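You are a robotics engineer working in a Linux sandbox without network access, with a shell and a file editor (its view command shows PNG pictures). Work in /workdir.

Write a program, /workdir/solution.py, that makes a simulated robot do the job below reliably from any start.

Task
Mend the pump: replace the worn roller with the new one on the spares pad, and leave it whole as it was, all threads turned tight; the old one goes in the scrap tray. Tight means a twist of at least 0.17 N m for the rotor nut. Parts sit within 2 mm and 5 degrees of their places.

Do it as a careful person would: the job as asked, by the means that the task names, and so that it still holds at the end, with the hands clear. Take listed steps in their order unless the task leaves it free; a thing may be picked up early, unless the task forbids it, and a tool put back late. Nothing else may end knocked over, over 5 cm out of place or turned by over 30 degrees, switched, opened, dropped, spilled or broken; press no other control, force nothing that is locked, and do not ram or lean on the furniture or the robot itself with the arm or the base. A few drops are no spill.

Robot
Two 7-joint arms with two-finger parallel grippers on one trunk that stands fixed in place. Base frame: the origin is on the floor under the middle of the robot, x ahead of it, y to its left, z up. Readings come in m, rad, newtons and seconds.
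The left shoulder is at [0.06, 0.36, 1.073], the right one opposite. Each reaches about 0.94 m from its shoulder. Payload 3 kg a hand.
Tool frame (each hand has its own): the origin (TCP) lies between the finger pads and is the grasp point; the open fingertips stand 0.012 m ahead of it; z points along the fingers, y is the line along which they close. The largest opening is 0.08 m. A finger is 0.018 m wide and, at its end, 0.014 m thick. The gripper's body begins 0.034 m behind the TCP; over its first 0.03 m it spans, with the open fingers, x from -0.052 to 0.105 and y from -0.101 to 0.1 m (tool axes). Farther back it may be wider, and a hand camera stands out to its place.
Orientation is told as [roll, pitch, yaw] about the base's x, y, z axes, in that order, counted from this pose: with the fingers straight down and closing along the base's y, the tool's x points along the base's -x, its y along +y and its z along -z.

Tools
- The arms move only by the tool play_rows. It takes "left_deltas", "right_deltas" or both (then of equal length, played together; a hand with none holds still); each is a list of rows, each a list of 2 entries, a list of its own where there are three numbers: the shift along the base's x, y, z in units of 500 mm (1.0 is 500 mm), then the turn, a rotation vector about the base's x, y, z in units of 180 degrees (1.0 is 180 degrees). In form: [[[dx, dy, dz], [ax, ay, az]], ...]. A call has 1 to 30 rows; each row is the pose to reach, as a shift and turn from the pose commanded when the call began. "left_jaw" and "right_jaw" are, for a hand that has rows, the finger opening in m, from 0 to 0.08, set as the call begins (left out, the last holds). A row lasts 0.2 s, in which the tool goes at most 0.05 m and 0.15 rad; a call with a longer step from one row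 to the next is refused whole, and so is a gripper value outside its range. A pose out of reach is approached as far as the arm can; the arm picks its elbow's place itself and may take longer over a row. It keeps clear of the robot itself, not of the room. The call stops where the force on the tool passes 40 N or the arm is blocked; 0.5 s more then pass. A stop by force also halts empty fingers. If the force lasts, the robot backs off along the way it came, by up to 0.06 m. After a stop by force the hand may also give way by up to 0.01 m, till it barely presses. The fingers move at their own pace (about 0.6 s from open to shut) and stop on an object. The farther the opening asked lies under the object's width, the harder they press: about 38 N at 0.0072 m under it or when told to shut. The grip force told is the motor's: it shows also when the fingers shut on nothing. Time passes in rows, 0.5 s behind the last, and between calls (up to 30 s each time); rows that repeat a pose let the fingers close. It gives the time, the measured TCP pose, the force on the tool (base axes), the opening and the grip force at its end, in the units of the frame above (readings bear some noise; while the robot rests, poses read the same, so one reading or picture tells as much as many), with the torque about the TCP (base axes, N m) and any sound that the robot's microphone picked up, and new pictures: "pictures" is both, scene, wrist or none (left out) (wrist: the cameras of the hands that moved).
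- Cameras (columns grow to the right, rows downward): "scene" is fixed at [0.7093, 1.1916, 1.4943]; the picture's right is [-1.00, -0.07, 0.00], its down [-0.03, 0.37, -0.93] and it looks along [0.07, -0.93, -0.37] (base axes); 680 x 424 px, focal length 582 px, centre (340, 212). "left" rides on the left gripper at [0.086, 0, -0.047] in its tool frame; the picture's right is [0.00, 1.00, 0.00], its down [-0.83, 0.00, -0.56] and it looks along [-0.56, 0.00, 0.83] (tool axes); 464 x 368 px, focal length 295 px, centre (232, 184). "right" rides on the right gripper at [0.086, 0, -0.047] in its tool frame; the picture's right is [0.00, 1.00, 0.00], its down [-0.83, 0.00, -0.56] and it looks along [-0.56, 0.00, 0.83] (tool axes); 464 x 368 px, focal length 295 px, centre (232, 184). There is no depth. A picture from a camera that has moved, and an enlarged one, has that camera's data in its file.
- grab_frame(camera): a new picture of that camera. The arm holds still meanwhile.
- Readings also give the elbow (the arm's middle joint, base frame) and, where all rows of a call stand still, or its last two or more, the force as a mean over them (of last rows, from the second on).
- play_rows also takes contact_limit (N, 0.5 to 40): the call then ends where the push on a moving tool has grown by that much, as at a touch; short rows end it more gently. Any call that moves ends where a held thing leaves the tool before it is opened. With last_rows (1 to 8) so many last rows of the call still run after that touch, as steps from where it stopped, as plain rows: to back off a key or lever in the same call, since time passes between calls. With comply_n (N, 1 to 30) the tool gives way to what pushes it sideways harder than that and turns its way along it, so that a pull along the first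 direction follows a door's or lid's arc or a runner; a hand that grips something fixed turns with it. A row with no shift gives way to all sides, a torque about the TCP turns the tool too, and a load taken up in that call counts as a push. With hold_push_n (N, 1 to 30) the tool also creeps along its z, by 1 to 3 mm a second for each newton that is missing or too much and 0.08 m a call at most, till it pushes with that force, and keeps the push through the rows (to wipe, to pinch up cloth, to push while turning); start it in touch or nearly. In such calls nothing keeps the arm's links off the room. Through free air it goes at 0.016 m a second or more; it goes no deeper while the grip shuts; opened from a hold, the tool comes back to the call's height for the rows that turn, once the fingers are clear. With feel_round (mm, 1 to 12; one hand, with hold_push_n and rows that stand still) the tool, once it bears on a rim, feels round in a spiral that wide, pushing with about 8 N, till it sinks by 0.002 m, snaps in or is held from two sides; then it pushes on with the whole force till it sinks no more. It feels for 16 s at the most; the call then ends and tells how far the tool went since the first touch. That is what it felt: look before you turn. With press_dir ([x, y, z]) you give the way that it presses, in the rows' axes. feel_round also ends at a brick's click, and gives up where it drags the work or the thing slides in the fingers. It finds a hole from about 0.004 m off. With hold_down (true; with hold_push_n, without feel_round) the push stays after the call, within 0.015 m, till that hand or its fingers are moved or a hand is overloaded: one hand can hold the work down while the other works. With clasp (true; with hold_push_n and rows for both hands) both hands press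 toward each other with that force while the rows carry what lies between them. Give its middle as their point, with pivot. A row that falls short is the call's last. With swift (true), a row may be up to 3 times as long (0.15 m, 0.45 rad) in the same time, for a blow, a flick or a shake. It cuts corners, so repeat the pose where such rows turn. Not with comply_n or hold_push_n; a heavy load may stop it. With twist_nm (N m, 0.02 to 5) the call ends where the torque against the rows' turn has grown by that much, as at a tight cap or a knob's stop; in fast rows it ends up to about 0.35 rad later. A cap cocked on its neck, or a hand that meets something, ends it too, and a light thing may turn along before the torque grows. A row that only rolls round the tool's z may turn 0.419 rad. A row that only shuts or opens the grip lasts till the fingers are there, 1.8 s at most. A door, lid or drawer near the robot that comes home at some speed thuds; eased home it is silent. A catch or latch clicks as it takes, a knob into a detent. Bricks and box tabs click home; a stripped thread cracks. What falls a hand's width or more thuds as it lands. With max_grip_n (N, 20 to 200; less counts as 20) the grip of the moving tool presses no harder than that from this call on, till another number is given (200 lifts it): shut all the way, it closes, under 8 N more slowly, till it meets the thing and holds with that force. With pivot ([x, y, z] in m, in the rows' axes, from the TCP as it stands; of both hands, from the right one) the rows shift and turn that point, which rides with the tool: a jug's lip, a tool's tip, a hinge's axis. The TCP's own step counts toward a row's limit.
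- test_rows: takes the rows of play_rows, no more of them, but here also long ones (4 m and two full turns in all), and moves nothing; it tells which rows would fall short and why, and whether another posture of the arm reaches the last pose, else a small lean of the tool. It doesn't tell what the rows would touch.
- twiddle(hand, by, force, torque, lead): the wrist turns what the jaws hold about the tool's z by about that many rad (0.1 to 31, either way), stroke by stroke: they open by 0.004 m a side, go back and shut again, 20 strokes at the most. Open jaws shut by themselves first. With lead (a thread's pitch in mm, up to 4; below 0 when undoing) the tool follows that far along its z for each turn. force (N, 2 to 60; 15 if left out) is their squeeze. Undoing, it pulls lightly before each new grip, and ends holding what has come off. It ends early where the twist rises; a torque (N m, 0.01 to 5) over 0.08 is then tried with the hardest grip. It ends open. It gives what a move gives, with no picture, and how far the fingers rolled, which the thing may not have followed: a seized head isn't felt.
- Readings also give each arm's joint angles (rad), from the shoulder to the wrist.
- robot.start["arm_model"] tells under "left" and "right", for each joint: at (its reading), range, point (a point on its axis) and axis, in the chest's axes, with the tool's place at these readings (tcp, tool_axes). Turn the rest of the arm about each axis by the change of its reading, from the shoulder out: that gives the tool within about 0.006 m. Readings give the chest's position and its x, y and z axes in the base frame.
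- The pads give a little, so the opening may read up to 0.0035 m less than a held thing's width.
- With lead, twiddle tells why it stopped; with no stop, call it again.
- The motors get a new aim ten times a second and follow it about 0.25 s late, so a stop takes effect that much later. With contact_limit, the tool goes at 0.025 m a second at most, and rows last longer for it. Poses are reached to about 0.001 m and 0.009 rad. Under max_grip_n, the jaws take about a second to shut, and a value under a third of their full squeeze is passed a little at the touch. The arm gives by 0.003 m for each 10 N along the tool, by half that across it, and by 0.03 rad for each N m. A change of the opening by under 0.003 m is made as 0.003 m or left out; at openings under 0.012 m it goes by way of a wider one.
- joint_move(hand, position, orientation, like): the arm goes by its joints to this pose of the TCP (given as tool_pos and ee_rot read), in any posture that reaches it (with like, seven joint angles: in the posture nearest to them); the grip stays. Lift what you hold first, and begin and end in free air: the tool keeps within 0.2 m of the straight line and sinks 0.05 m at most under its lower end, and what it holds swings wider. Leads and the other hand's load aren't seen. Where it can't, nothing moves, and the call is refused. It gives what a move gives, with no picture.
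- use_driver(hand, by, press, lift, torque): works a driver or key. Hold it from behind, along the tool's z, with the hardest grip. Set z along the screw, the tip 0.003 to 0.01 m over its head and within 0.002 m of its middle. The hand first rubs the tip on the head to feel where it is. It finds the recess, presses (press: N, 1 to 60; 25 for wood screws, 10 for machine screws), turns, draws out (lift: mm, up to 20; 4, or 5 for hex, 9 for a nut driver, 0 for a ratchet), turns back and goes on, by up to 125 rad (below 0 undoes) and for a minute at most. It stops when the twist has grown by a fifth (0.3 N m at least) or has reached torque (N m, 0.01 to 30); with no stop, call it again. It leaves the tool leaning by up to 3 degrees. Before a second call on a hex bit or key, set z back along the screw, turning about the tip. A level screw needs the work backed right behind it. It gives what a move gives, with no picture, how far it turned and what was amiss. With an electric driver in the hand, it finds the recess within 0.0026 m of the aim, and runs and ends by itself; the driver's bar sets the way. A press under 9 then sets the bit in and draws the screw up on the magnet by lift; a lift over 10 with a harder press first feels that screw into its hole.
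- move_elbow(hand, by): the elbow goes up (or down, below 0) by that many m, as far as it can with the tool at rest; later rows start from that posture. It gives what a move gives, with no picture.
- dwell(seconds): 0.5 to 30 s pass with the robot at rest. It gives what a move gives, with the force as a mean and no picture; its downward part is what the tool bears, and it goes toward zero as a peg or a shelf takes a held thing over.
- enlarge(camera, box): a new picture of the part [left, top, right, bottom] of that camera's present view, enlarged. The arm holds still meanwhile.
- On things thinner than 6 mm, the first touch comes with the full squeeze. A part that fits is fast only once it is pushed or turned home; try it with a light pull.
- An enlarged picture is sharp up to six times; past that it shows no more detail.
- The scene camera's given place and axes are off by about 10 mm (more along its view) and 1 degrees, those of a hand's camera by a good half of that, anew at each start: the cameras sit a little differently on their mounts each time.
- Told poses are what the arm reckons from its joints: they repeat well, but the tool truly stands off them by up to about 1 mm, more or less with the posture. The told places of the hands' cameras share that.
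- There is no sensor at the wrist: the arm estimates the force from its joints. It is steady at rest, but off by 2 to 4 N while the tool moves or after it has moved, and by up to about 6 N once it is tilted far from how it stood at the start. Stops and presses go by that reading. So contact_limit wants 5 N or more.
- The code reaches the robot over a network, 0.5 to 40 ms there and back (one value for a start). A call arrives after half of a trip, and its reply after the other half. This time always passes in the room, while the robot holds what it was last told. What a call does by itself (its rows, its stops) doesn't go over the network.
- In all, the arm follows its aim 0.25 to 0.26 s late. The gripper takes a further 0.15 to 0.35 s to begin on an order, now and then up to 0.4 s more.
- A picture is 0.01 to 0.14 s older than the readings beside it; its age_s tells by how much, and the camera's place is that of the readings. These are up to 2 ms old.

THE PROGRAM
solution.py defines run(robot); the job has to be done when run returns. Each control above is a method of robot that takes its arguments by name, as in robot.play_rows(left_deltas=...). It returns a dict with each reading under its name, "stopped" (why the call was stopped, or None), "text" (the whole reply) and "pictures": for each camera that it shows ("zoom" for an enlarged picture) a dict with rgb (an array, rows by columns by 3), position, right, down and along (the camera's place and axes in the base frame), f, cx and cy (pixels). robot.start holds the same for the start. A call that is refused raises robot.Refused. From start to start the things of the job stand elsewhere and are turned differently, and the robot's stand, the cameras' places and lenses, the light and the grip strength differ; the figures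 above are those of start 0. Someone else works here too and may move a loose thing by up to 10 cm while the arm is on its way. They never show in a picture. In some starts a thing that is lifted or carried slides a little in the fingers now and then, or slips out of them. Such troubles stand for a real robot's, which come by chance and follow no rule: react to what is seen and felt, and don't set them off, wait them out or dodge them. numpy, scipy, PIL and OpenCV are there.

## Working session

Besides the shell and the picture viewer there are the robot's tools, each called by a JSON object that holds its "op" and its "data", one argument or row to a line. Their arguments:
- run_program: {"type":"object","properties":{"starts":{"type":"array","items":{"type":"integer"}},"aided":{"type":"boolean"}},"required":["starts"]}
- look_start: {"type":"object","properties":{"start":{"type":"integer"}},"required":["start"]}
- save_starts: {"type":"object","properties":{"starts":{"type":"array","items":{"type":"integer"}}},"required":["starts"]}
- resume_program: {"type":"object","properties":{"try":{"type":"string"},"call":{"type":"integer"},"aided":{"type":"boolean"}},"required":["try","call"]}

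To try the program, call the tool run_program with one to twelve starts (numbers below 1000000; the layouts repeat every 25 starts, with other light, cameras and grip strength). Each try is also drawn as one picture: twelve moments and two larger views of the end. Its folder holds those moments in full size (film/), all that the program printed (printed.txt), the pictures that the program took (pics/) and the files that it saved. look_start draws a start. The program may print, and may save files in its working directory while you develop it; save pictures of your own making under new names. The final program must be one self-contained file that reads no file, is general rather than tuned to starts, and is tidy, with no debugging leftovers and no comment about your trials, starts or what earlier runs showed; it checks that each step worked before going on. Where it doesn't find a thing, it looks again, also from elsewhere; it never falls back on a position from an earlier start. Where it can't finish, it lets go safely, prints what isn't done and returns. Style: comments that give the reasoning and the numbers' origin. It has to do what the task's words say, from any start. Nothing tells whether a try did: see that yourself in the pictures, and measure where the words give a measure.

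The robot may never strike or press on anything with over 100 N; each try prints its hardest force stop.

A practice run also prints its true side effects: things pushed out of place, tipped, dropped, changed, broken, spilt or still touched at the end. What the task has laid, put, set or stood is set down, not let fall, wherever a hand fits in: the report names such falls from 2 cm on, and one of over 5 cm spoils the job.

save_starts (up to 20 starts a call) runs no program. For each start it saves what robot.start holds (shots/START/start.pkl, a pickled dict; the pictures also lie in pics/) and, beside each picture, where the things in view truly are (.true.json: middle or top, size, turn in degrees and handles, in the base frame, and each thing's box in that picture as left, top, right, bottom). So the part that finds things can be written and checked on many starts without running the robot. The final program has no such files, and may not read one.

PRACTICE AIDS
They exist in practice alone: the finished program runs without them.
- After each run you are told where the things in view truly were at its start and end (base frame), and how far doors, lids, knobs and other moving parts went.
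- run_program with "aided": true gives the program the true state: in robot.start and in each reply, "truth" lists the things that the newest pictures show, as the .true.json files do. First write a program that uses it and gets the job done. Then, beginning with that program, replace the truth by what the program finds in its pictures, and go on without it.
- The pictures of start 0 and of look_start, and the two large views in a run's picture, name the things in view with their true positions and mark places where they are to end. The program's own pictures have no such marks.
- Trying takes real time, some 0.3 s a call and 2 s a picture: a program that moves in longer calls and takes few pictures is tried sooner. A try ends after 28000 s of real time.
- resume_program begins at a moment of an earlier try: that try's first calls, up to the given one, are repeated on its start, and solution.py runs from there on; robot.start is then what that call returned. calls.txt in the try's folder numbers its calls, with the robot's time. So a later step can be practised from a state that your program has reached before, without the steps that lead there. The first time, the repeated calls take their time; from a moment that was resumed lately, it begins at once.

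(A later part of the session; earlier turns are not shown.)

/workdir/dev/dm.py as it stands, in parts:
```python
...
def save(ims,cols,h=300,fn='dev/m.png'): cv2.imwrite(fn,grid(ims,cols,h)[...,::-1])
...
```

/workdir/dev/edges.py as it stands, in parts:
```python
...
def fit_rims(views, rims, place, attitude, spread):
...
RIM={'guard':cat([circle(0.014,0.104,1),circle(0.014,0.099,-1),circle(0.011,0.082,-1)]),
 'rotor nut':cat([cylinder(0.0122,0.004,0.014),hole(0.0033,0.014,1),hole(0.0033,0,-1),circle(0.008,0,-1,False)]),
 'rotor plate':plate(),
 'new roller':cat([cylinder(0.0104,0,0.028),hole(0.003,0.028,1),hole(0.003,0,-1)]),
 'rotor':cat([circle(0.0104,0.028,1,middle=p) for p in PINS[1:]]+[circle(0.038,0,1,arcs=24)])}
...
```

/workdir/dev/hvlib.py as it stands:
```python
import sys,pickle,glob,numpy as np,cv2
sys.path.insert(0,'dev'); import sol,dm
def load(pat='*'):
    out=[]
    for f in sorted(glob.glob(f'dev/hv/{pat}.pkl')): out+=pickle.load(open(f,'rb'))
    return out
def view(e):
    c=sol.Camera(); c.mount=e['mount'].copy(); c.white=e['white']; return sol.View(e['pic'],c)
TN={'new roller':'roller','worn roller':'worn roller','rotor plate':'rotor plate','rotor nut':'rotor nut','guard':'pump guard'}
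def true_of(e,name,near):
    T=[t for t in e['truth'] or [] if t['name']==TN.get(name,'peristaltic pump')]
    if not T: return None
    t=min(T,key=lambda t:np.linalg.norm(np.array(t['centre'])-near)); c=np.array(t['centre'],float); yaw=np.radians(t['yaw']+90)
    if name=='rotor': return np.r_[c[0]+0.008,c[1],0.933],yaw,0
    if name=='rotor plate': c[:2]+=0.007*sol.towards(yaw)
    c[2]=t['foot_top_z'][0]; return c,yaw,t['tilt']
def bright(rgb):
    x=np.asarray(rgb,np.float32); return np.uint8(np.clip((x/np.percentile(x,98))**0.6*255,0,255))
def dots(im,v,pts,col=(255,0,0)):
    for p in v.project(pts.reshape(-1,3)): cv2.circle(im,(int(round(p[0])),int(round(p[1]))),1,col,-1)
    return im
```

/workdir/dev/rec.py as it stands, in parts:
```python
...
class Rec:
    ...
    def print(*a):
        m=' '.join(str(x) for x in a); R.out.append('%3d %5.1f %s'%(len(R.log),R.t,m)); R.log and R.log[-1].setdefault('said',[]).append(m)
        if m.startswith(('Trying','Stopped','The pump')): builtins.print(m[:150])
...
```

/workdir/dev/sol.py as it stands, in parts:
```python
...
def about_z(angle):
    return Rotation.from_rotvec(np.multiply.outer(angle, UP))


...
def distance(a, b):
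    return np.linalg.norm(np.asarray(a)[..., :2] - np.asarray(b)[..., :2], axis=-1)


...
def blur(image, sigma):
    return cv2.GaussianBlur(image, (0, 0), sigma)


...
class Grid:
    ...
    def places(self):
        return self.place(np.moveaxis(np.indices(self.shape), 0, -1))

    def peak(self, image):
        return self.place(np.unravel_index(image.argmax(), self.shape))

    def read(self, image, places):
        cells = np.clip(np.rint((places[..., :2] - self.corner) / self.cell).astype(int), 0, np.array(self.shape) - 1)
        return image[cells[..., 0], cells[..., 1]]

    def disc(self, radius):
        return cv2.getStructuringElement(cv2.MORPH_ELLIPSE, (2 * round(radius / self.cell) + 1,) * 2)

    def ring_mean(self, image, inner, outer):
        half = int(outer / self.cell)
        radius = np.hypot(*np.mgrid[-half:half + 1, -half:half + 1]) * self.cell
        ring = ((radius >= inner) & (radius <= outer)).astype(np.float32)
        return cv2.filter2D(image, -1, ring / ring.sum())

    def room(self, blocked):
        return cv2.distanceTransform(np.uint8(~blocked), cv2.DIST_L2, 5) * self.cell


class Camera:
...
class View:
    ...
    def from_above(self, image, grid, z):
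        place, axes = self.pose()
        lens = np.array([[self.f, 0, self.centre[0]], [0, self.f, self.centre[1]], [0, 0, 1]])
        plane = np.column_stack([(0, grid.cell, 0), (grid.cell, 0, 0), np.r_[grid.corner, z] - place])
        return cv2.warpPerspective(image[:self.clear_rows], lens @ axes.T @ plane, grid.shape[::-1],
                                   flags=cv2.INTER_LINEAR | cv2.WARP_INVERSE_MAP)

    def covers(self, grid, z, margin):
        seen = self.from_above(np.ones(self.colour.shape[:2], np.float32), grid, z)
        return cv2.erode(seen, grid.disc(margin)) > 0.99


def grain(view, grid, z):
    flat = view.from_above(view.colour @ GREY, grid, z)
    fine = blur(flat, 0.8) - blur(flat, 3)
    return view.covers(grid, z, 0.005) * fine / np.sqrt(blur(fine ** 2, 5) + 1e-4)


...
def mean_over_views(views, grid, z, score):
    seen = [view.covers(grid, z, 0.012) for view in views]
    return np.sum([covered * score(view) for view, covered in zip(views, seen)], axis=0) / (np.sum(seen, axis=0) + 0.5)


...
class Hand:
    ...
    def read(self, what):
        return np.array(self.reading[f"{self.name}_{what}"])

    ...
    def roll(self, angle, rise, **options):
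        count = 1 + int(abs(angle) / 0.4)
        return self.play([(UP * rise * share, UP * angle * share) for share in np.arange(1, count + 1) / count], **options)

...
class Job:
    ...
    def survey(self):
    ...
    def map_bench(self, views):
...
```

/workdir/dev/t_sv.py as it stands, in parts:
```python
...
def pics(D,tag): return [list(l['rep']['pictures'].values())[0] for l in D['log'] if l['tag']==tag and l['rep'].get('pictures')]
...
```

View /workdir/dev/m.png

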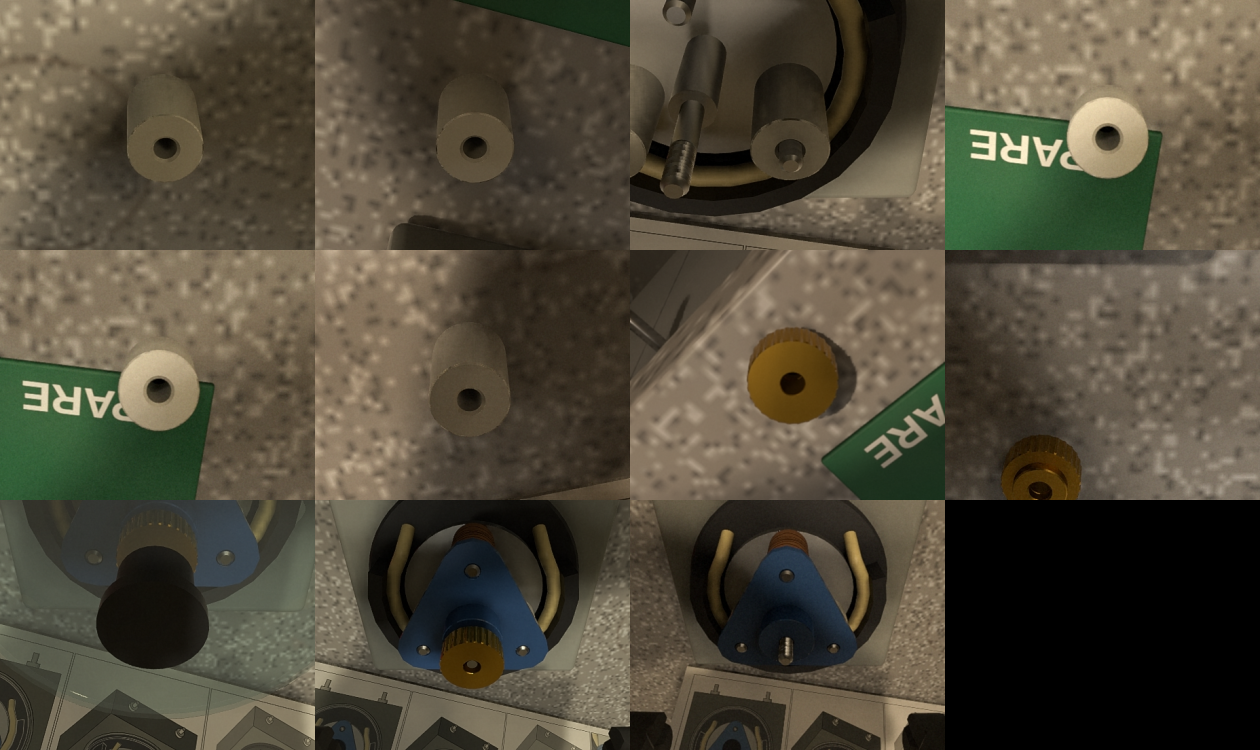

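```bash
cd /workdir && cat > dev/t_ih.py <<'E'
import sys,time; sys.path.insert(0,'dev')
from hvlib import *
import edges as E
GH={'guard':0.097,'rotor nut':0.014,'rotor plate':0.019,'new roller':0.027,'worn roller':0.027}
ents=[e for e in load('016*') if e['held'] and 'name' not in e]
print(len(ents))
from collections import defaultdict
out=defaultdict(list); ims=[]
for e in ents:
    n=e['held']; g=e['tcp']+e['att'].apply([0,0,-GH[n]])
    T=true_of(e,n,g)
    if T is None: continue
    c,yaw,tilt=T; v=view(e); hy=e['att'].as_euler('xyz')[2]
    a0=e['att']*sol.about_z(e['twist']); X=e['att'].apply([1,0,0]); Z=e['att'].apply([0,0,1])
    keyed=n=='rotor plate'
    res=[]
    for sp in ([np.r_[0.007*Z,0,0,0]],[np.r_[0.007*Z,0,0,0],np.r_[0.004*X,0,0,0]]):
        sp=sp+[np.r_[0.002*np.cross(Z,X),0,0,0]]+([np.r_[0,0,0,0.2*Z]] if keyed else [])
        p,a,q=E.fit_rims([v],E.RIM[n],g,a0,np.array(sp))
        d=e['att'].inv().apply(p-g)*1000; dy=np.degrees((a*a0.inv()).as_rotvec()[2])
        res+=[q,*d,dy]
    tr=e['att'].inv().apply(c-g)*1000; ty=(np.degrees(yaw-hy-e['twist'])+60)%120-60 if keyed else 0
    out[n].append(res+[*tr,ty,tilt])
    if len(out[n])<=2: ims.append(dots(bright(e['pic']['rgb']).copy(),v,p+a.apply(E.RIM[n][...,:3].reshape(-1,3))))
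np.set_printoptions(linewidth=200,suppress=True,precision=1)
for n,L in out.items():
    L=np.array(L); print(n,len(L),'q',np.percentile(L[:,0],[0,25,50]).round(2).tolist())
    for nm,o in (('z only',0),('x+z',5)):
        er=L[:,o+1:o+5]-L[:,10:14]; print('  ',nm,'fit mean',L[:,o+1:o+5].mean(0),'sd',L[:,o+1:o+5].std(0),'err mean',er.mean(0),'sd',er.std(0),'max',abs(er).max(0))
    print('   true mean',L[:,10:].mean(0),'sd',L[:,10:].std(0),'max',abs(L[:,10:]).max(0))
    if n=='rotor plate': print(np.c_[L[:,4],L[:,9],L[:,13]].T)
dm.save(ims,5,200)
E
python3 dev/t_ih.py
```

```text
114
guard 16 q [0.38, 0.77, 0.81]
   z only fit mean [ 0.  -0.  -0.6 -0. ] sd [0.  0.5 1.5 0. ] err mean [ 0.9 -0.3  1.4 -0. ] sd [2.  0.9 3.1 0. ] max [5.1 2.1 8.  0. ]
   x+z fit mean [ 0.7  0.  -1.5 -0. ] sd [1.7 0.4 2.6 0. ] err mean [ 1.6 -0.3  0.5 -0. ] sd [1.8 0.7 2.6 0. ] max [6.  1.6 7.2 0. ]
   true mean [-0.9  0.3 -2.   0.   1.1] sd [2.  0.5 2.7 0.  1.9] max [5.1 1.6 8.3 0.  5. ]
rotor nut 27 q [0.56, 0.83, 0.88]
   z only fit mean [ 0.   0.1 -0.2 -0. ] sd [0.  0.5 1.1 0. ] err mean [ 0.  0. -0. -0.] sd [0.9 0.7 1.2 0. ] max [2.6 1.5 5.  0. ]
   x+z fit mean [ 0.8  0.1 -0.6 -0. ] sd [1.9 0.4 1.2 0. ] err mean [ 0.8  0.  -0.5 -0. ] sd [1.5 0.6 0.6 0. ] max [4.  1.5 1.5 0. ]
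   true mean [-0.   0.1 -0.1  0.   6.8] sd [ 0.9  0.4  1.   0.  34. ] max [  2.6   1.    3.3   0.  180. ]
rotor plate 31 q [0.35, 0.46, 0.49]
   z only fit mean [-0.   0.2 -0.  -0.2] sd [0.  0.5 1.4 1.5] err mean [-0.7  0.1  1.  -0.1] sd [1.  0.6 0.8 1. ] max [2.6 1.2 2.6 3.1]
   x+z fit mean [-0.2  0.2  0.1 -0.1] sd [1.2 0.5 1.4 1.1] err mean [-1.   0.   1.1 -0. ] sd [1.  0.6 0.8 0.4] max [3.8 1.2 3.  0.9]
   true mean [ 0.7  0.1 -1.  -0.1  0.5] sd [1.  0.5 1.5 1.2 0.7] max [2.6 1.  6.2 4.9 2. ]
[[ 0.6  1.1  0.8 -0.7  1.   0.4  0.5  0.8 -0.3 -3.1 -2.8 -0.3 -2.1 -0.2 -3.2  0.3  2.1  0.4  0.5 -0.1 -0.2  0.2 -0.1 -0.2  0.1  2.2  0.7  0.9  0.1 -0.1 -4.3]
 [ 0.2  0.9  1.   0.1  0.3  0.6  0.4  0.2  0.1 -3.2 -0.1  0.5 -0.1 -0.4 -0.4  0.6  0.4  0.5  0.3 -0.1 -0.2 -0.2 -0.4 -0.3 -0.3  0.1  0.6  0.3  0.1 -0.2 -4.9]
 [ 0.3  1.   0.7  0.3  1.1  1.2 -0.   0.  -0.2 -3.8  0.   0.  -0.3 -0.2 -0.1  0.1 -0.   0.7  0.2 -0.4 -0.   0.3  0.1  0.4 -0.1  0.3  0.3  0.1  0.6 -0.3 -4.9]]
worn roller 10 q [0.45, 0.66, 0.68]
   z only fit mean [ 0.   0.1 -0.9  0. ] sd [0.  0.5 1.7 0. ] err mean [-0.   0.1 -0.5  0. ] sd [0.6 0.6 2.  0. ] max [0.9 1.2 6.2 0. ]
   x+z fit mean [ 1.1  0.  -1.5  0. ] sd [0.9 0.6 1.7 0. ] err mean [ 1.1  0.1 -1.1  0. ] sd [0.9 0.6 2.  0. ] max [2.8 1.3 6.6 0. ]
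   true mean [ 0.  -0.  -0.5  0.   0.2] sd [0.6 0.5 0.6 0.  0.4] max [0.9 1.  1.6 0.  1. ]
new roller 22 q [0.5, 0.54, 0.62]
   z only fit mean [ 0.  -0.  -0.5  0. ] sd [0.  0.5 0.5 0. ] err mean [0.2 0.2 0.1 0. ] sd [0.9 0.5 0.6 0. ] max [2.3 1.4 1.3 0. ]
   x+z fit mean [ 1.3 -0.1 -1.2  0. ] sd [1.4 0.5 0.7 0. ] err mean [ 1.5  0.1 -0.6  0. ] sd [1.  0.5 0.5 0. ] max [3.2 1.5 1.5 0. ]
   true mean [-0.2 -0.2 -0.5  0.   0.5] sd [0.9 0.4 0.7 0.  0.6] max [2.3 1.2 1.9 0.  2. ]
```

View /workdir/dev/m.png

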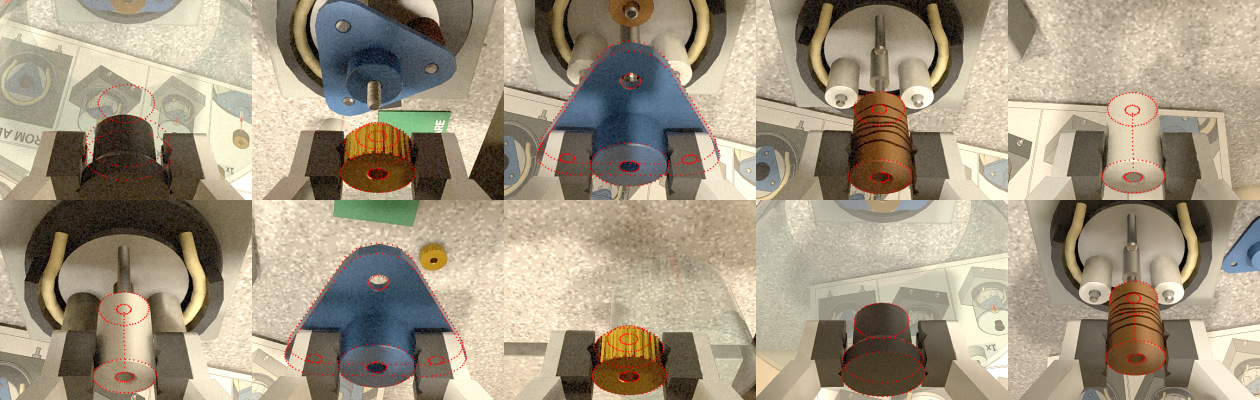

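```bash
cd /workdir && cat > dev/sv_cache.py <<'E'
"""cache survey views of recorded runs (with calibrated mounts) + truth"""
import sys,pickle,numpy as np,types
sys.path.insert(0,'dev')
import sol_v1 as sol
class Stop(Exception): pass
for run in sys.argv[1:]:
    D=pickle.load(open(f'runs/{run}/data.pkl','rb')); st=dict(i=0); pics=[]
    class R:
        start=D['start']
        def __getattr__(s,n):
            def call(**k):
                l=D['log'][st['i']]; st['i']+=1; assert l['call']==n
                if n=='grab_frame': pics.append((k['camera'],l['rep']['pictures'][k['camera']],l['rep'].get('truth')))
                return l['rep']
            return call
    J=sol.Job(R()); sol.print=lambda *a:None
    def f(*a): raise Stop
    J.find=f
    try: J.survey()
    except Stop: pass
    T={}
    for _,_,t in pics:
        for x in t: T.setdefault((x['name'],tuple(np.round(x['centre'],2))),x)
    pickle.dump(dict(pics=[(c,p) for c,p,_ in pics],cams={h.name:(h.camera.mount,h.camera.white) for h in J.hands},pump=J.rotor.place,truth=list(T.values())),open(f'dev/hv/sv_{run[-3:]}.pk','wb'))
E
python3 dev/sv_cache.py $(ls runs | grep -E '^(016|014)') 
cat > dev/t_sv2.py <<'E'
import sys,pickle,glob,numpy as np,cv2; sys.path.insert(0,'dev')
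import sol,dm
from itertools import combinations
def load(f):
    d=pickle.load(open(f,'rb')); C={}
    for n,(m,w) in d['cams'].items(): C[n]=sol.Camera(); C[n].mount=m; C[n].white=w
    d['views']=[sol.View(p,C[c]) for c,p in d['pics']]
    d['new']=[t for t in d['truth'] if t['name']=='roller' and t['centre'][2]<0.9][0]['centre']
    return d
if __name__=='__main__':
  ims=[]
  for f in sorted(glob.glob('dev/hv/sv_*.pk')):
    d=load(f); g=sol.Grid(d['new'],(0.2,0.2),0.0012); V=d['views']
    ag=np.zeros(g.shape,np.float32)
    for a,b in combinations([sol.grain(v,g,0.87) for v in V],2):
        en=np.sqrt((sol.blur(a*a,4)+0.05)*(sol.blur(b*b,4)+0.05))
        for sh in ((0,0),(0,1),(1,0),(0,-1),(-1,0)): ag=np.maximum(ag,sol.blur(a*np.roll(b,sh,(0,1)),4)/en)
    n=sum(v.covers(g,0.87,0.002)*1.0 for v in V)
    col=sum(v.from_above(v.colour,g,0.884) for v in V)/np.maximum(n,1)[...,None]
    ims+=[np.hstack([np.dstack([np.clip(ag*255,0,255)]*3),np.clip(np.exp(col)*110,0,255)])[::-1]]
    print(f[-6:-3],np.round(np.array(d['new'])-d['pump'],3),int(g.read(n,np.array(d['new']))))
  dm.save(ims,4,167)
E
python3 dev/t_sv2.py
```

```text
Traceback (most recent call last):
  File "/workdir/dev/sv_cache.py", line 23, in <module>
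    for x in t: T.setdefault((x['name'],tuple(np.round(x['centre'],2))),x)
                                                       ~^^^^^^^^^^
KeyError: 'centre'
Traceback (most recent call last):
  File "/workdir/dev/t_sv2.py", line 22, in <module>
    dm.save(ims,4,167)
    ~~~~~~~^^^^^^^^^^^
  File "/workdir/dev/dm.py", line 10, in save
    def save(ims,cols,h=300,fn='dev/m.png'): cv2.imwrite(fn,grid(ims,cols,h)[...,::-1])
                                                            ~~~~^^^^^^^^^^^^
  File "/workdir/dev/dm.py", line 4, in grid
    W=max(i.shape[1] for i in ims); rows=(len(ims)+cols-1)//cols
ValueError: max() iterable argument is empty
```

View /workdir/dev/m.png

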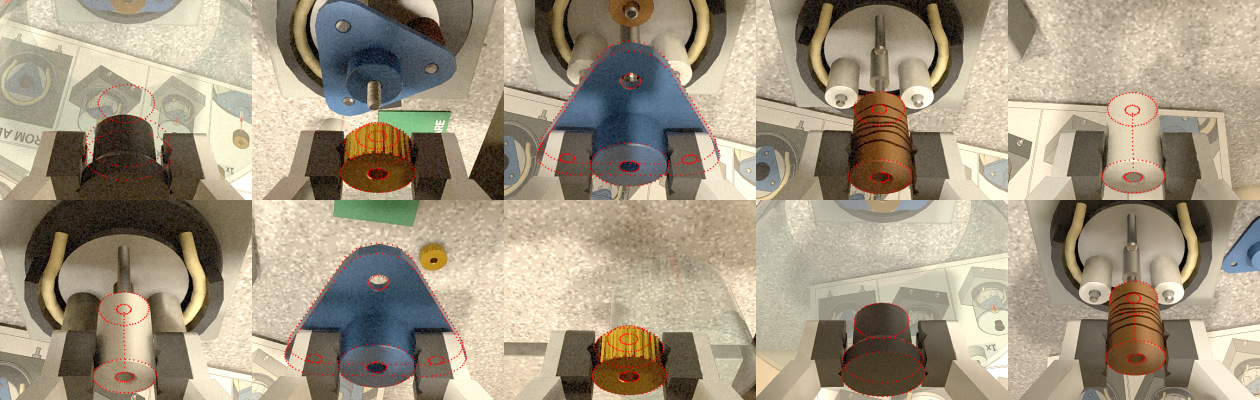

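```bash
cd /workdir && sed -i "s/for x in t: T.setdefault/for x in t: 'centre' in x and T.setdefault/" dev/sv_cache.py && python3 dev/sv_cache.py $(ls runs | grep -E '^(016|014)') && python3 dev/t_sv2.py
```

```text
100 [ 0.041  0.168 -0.049] 8
101 [ 0.055  0.194 -0.049] 7
123 [ 0.035  0.128 -0.049] 6
125 [ 0.041  0.166 -0.049] 7
127 [-0.054  0.109 -0.049] 6
129 [-0.001 -0.12  -0.049] 6
133 [-0.116  0.017 -0.049] 2
135 [-0.094  0.195 -0.047] 4
136 [-0.054  0.116 -0.049] 6
138 [ 0.047  0.164 -0.049] 7
139 [ 0.063  0.28  -0.049] 6
141 [ 0.127  0.124 -0.049] 7
144 [-0.097  0.101 -0.049] 4
147 [ 0.032  0.231 -0.049] 7
149 [ 0.075  0.119 -0.049] 7
```

View /workdir/dev/m.png

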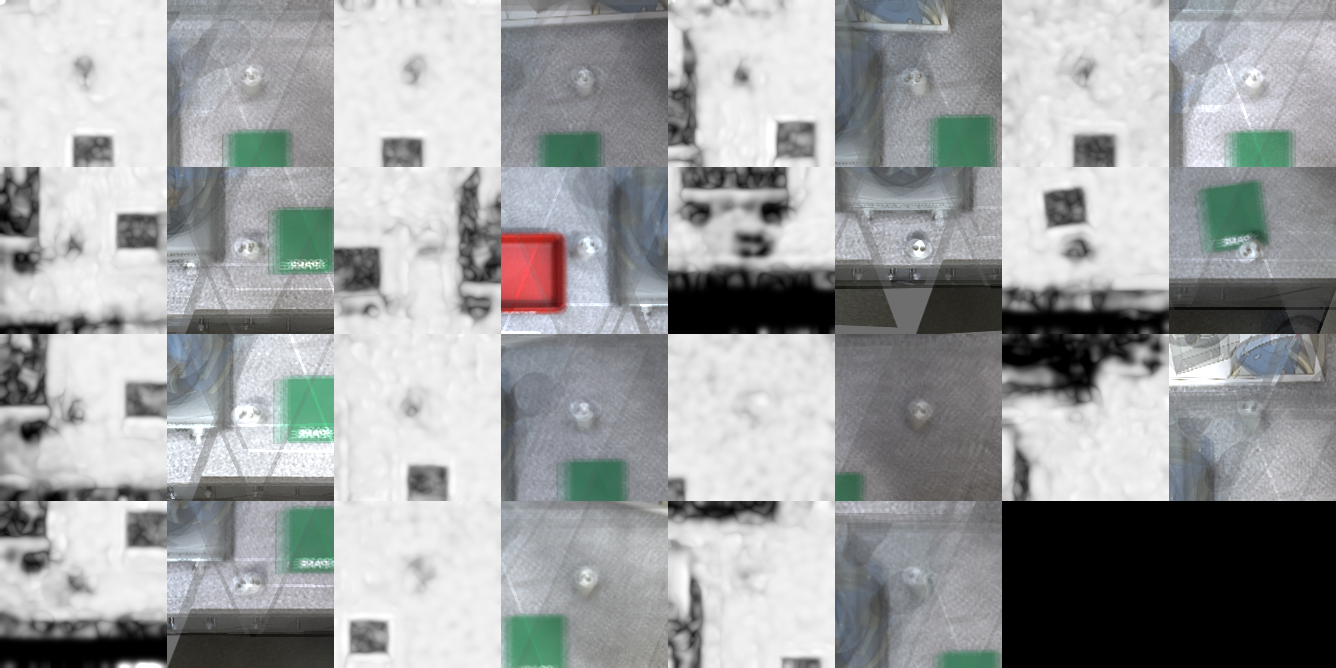

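```bash
cd /workdir && cat > dev/t_sv3.py <<'E'
import sys,pickle,glob,numpy as np,cv2; sys.path.insert(0,'dev')
import sol,dm
from t_sv2 import load
def chan(v,k=7):
    g=v.colour@sol.GREY
    fine=np.abs(sol.blur(g,0.7)-sol.blur(g,1.6))
    r=cv2.medianBlur(np.uint8(np.clip(fine*4000,0,255)),k).astype(np.float32)
    return np.log(r+4),g
ims=[]; rows=[]
for f in sorted(glob.glob('dev/hv/sv_*.pk')):
    d=load(f); V=d['views']; J=sol.Job.__new__(sol.Job); J.bench=0.87
    class P: place=d['pump']
    J.rotor=P; J.map_bench(V); g=J.grid
    pl=g.places(); ok=(g.room(~J.table)>-1)&(cv2.dilate(np.uint8(J.table),g.disc(0.012))>0)&~J.tray&(np.abs(pl-d['pump'][:2]).max(2)>0.08)
    near=sol.distance(pl,d['new'])<0.012; far=sol.distance(pl,d['new'])>0.03
    row=[]
    for k,wb,wg in ((5,0,0),(7,0,0),(7,1,0),(7,2,0),(7,2,2),(9,2,2)):
        def sc(v):
            r,b=chan(v,k); im=v.from_above(-r+wb*b-wg*np.abs(sol.blur(v.colour,1)@sol.GREEN),g,0.884)
            return g.ring_mean(im,0,0.009)-g.ring_mean(im,0.02,0.028)
        s=sol.mean_over_views(V,g,0.884,sc)*ok
        row+=[s[near].max(),s[far].max()]
    rows.append(row); print(f[-6:-3],np.round(row,2),bool(g.read(J.table,np.array(d['new']))),np.round(g.peak(s*far)-d['pump'][:2],3)); 
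    if len(ims)<9: ims.append(np.clip(s*255,0,255)[::-1,::-1])
dm.save(ims,3,220)
E
python3 dev/t_sv3.py
```

```text
100 [0.47 1.16 0.44 1.14 0.32 1.45 0.23 1.75 0.23 1.81 0.18 1.79] True [-0.039 -0.13 ]
101 [0.3  1.32 0.28 1.32 0.29 1.57 0.37 1.82 0.36 1.82 0.32 1.81] True [0.146 0.182]
123 [0.58 1.4  0.56 1.38 0.6  1.58 0.65 1.87 0.66 1.86 0.63 1.81] True [ 0.128 -0.194]
125 [0.35 0.92 0.33 0.94 0.2  1.16 0.13 1.38 0.13 1.76 0.08 1.77] True [ 0.021 -0.184]
127 [0.3  0.82 0.31 0.82 0.33 0.96 0.35 1.18 0.47 1.79 0.46 1.77] True [-0.036 -0.134]
129 [0.42 1.   0.43 0.97 0.54 1.21 0.68 1.56 1.28 1.87 1.28 1.88] True [-0.029 -0.132]
133 [-0.    0.96 -0.    0.97 -0.    1.06 -0.    1.29 -0.    1.8  -0.    1.78] False [-0.038 -0.131]
135 [0.02 1.28 0.01 1.26 0.12 1.49 0.25 1.71 0.32 1.83 0.33 1.82] True [-0.023 -0.132]
136 [0.28 1.23 0.27 1.21 0.27 1.38 0.29 1.56 0.33 1.73 0.34 1.72] True [-0.036 -0.12 ]
138 [0.55 1.31 0.54 1.29 0.48 1.47 0.42 1.65 0.43 1.71 0.4  1.71] True [-0.036 -0.132]
139 [0.34 1.37 0.33 1.37 0.22 1.58 0.12 1.8  0.1  1.8  0.07 1.78] True [0.183 0.123]
141 [0.38 1.6  0.35 1.58 0.28 1.75 0.22 1.95 0.22 1.95 0.19 1.95] True [ 0.177 -0.15 ]
144 [0.09 0.93 0.09 0.93 0.22 0.86 0.36 1.03 0.36 1.82 0.36 1.8 ] True [-0.036 -0.132]
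147 [0.49 1.49 0.48 1.46 0.39 1.7  0.3  1.94 0.3  1.95 0.28 1.85] True [0.163 0.22 ]
149 [0.42 0.95 0.39 0.95 0.29 0.95 0.22 1.15 0.21 1.76 0.19 1.75] True [-0.036 -0.13 ]
```

```bash
cd /workdir && cat > dev/t_sv3.py <<'E'
import sys,pickle,glob,numpy as np,cv2; sys.path.insert(0,'dev')
import sol,dm
from t_sv2 import load
from itertools import combinations
ims=[]; rows=[]
for f in sorted(glob.glob('dev/hv/sv_*.pk')):
    d=load(f); V=d['views']; J=sol.Job.__new__(sol.Job); J.bench=0.87
    class P: place=d['pump']
    J.rotor=P; J.map_bench(V); g=J.grid
    pl=g.places(); rel=pl-d['pump'][:2]
    pump=(np.abs(rel[...,1])<0.08)&(rel[...,0]>-0.095)&(rel[...,0]<0.1)
    ok=(cv2.dilate(np.uint8(J.table),g.disc(0.012))>0)&(g.room(J.tray)>0.008)&~pump&(g.room(J.pad)>0.004)
    near=sol.distance(pl,d['new'])<0.015; far=sol.distance(pl,d['new'])>0.035
    tot=0; n=0
    for a,b in combinations([sol.grain(v,g,0.87) for v in V],2):
        en=np.sqrt((sol.blur(a*a,4)+0.05)*(sol.blur(b*b,4)+0.05)); both=(a!=0)&(b!=0)
        tot=tot+both*np.max([sol.blur(a*np.roll(b,sh,(0,1)),4) for sh in ((0,0),(0,1),(1,0),(0,-1),(-1,0))],axis=0)/en; n=n+both
    m=np.float32(tot/np.maximum(n,1))
    s1=cv2.morphologyEx(sol.blur(m,3),cv2.MORPH_BLACKHAT,g.disc(0.025))*ok
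    def sc(v):
        im=v.from_above(v.colour@sol.GREY,g,0.899)
        return g.ring_mean(im,0.005,0.009)-np.maximum(g.ring_mean(im,0,0.002),g.ring_mean(im,0.012,0.017))
    s2=sol.mean_over_views(V,g,0.899,sc)*ok
    print(f[-6:-3],np.round([s1[near].max(),s1[far].max(),s2[near].max(),s2[far].max()],2),np.round(g.peak(s1*far)-d['pump'][:2],3),np.round(g.peak(s2*far)-d['pump'][:2],3))
    if len(ims)<9: ims.append(np.clip(m*255,0,255)[::-1,::-1])
dm.save(ims,3,220)
E
python3 dev/t_sv3.py
```

```text
100 [0.53 0.67 0.51 0.15] [0.104 0.463] [0.222 0.204]
101 [0.59 0.87 0.54 0.18] [0.082 0.46 ] [0.154 0.409]
123 [0.42 0.79 0.5  0.15] [0.085 0.464] [0.153 0.412]
125 [0.46 0.8  0.52 0.1 ] [0.07  0.459] [-0.058  0.418]
127 [0.48 0.82 0.61 0.17] [0.085 0.457] [0.156 0.406]
129 [0.46 0.81 0.55 0.13] [0.082 0.46 ] [0.114 0.19 ]
133 [0.52 0.79 0.09 0.15] [0.08  0.463] [0.152 0.41 ]
135 [0.67 0.66 0.59 0.13] [0.08 0.46] [0.15  0.302]
136 [0.39 0.89 0.63 0.14] [0.08  0.474] [0.147 0.19 ]
138 [0.54 0.73 0.49 0.14] [0.084 0.46 ] [0.186 0.303]
139 [0.56 0.84 0.51 0.14] [0.08  0.459] [0.175 0.348]
141 [0.3  0.83 0.34 0.2 ] [0.084 0.457] [0.154 0.406]
144 [0.52 0.82 0.49 0.16] [0.08 0.46] [0.205 0.235]
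147 [0.53 0.53 0.49 0.11] [0.158 0.02 ] [0.123 0.325]
149 [0.31 0.81 0.48 0.11] [0.079 0.462] [0.216 0.276]
```

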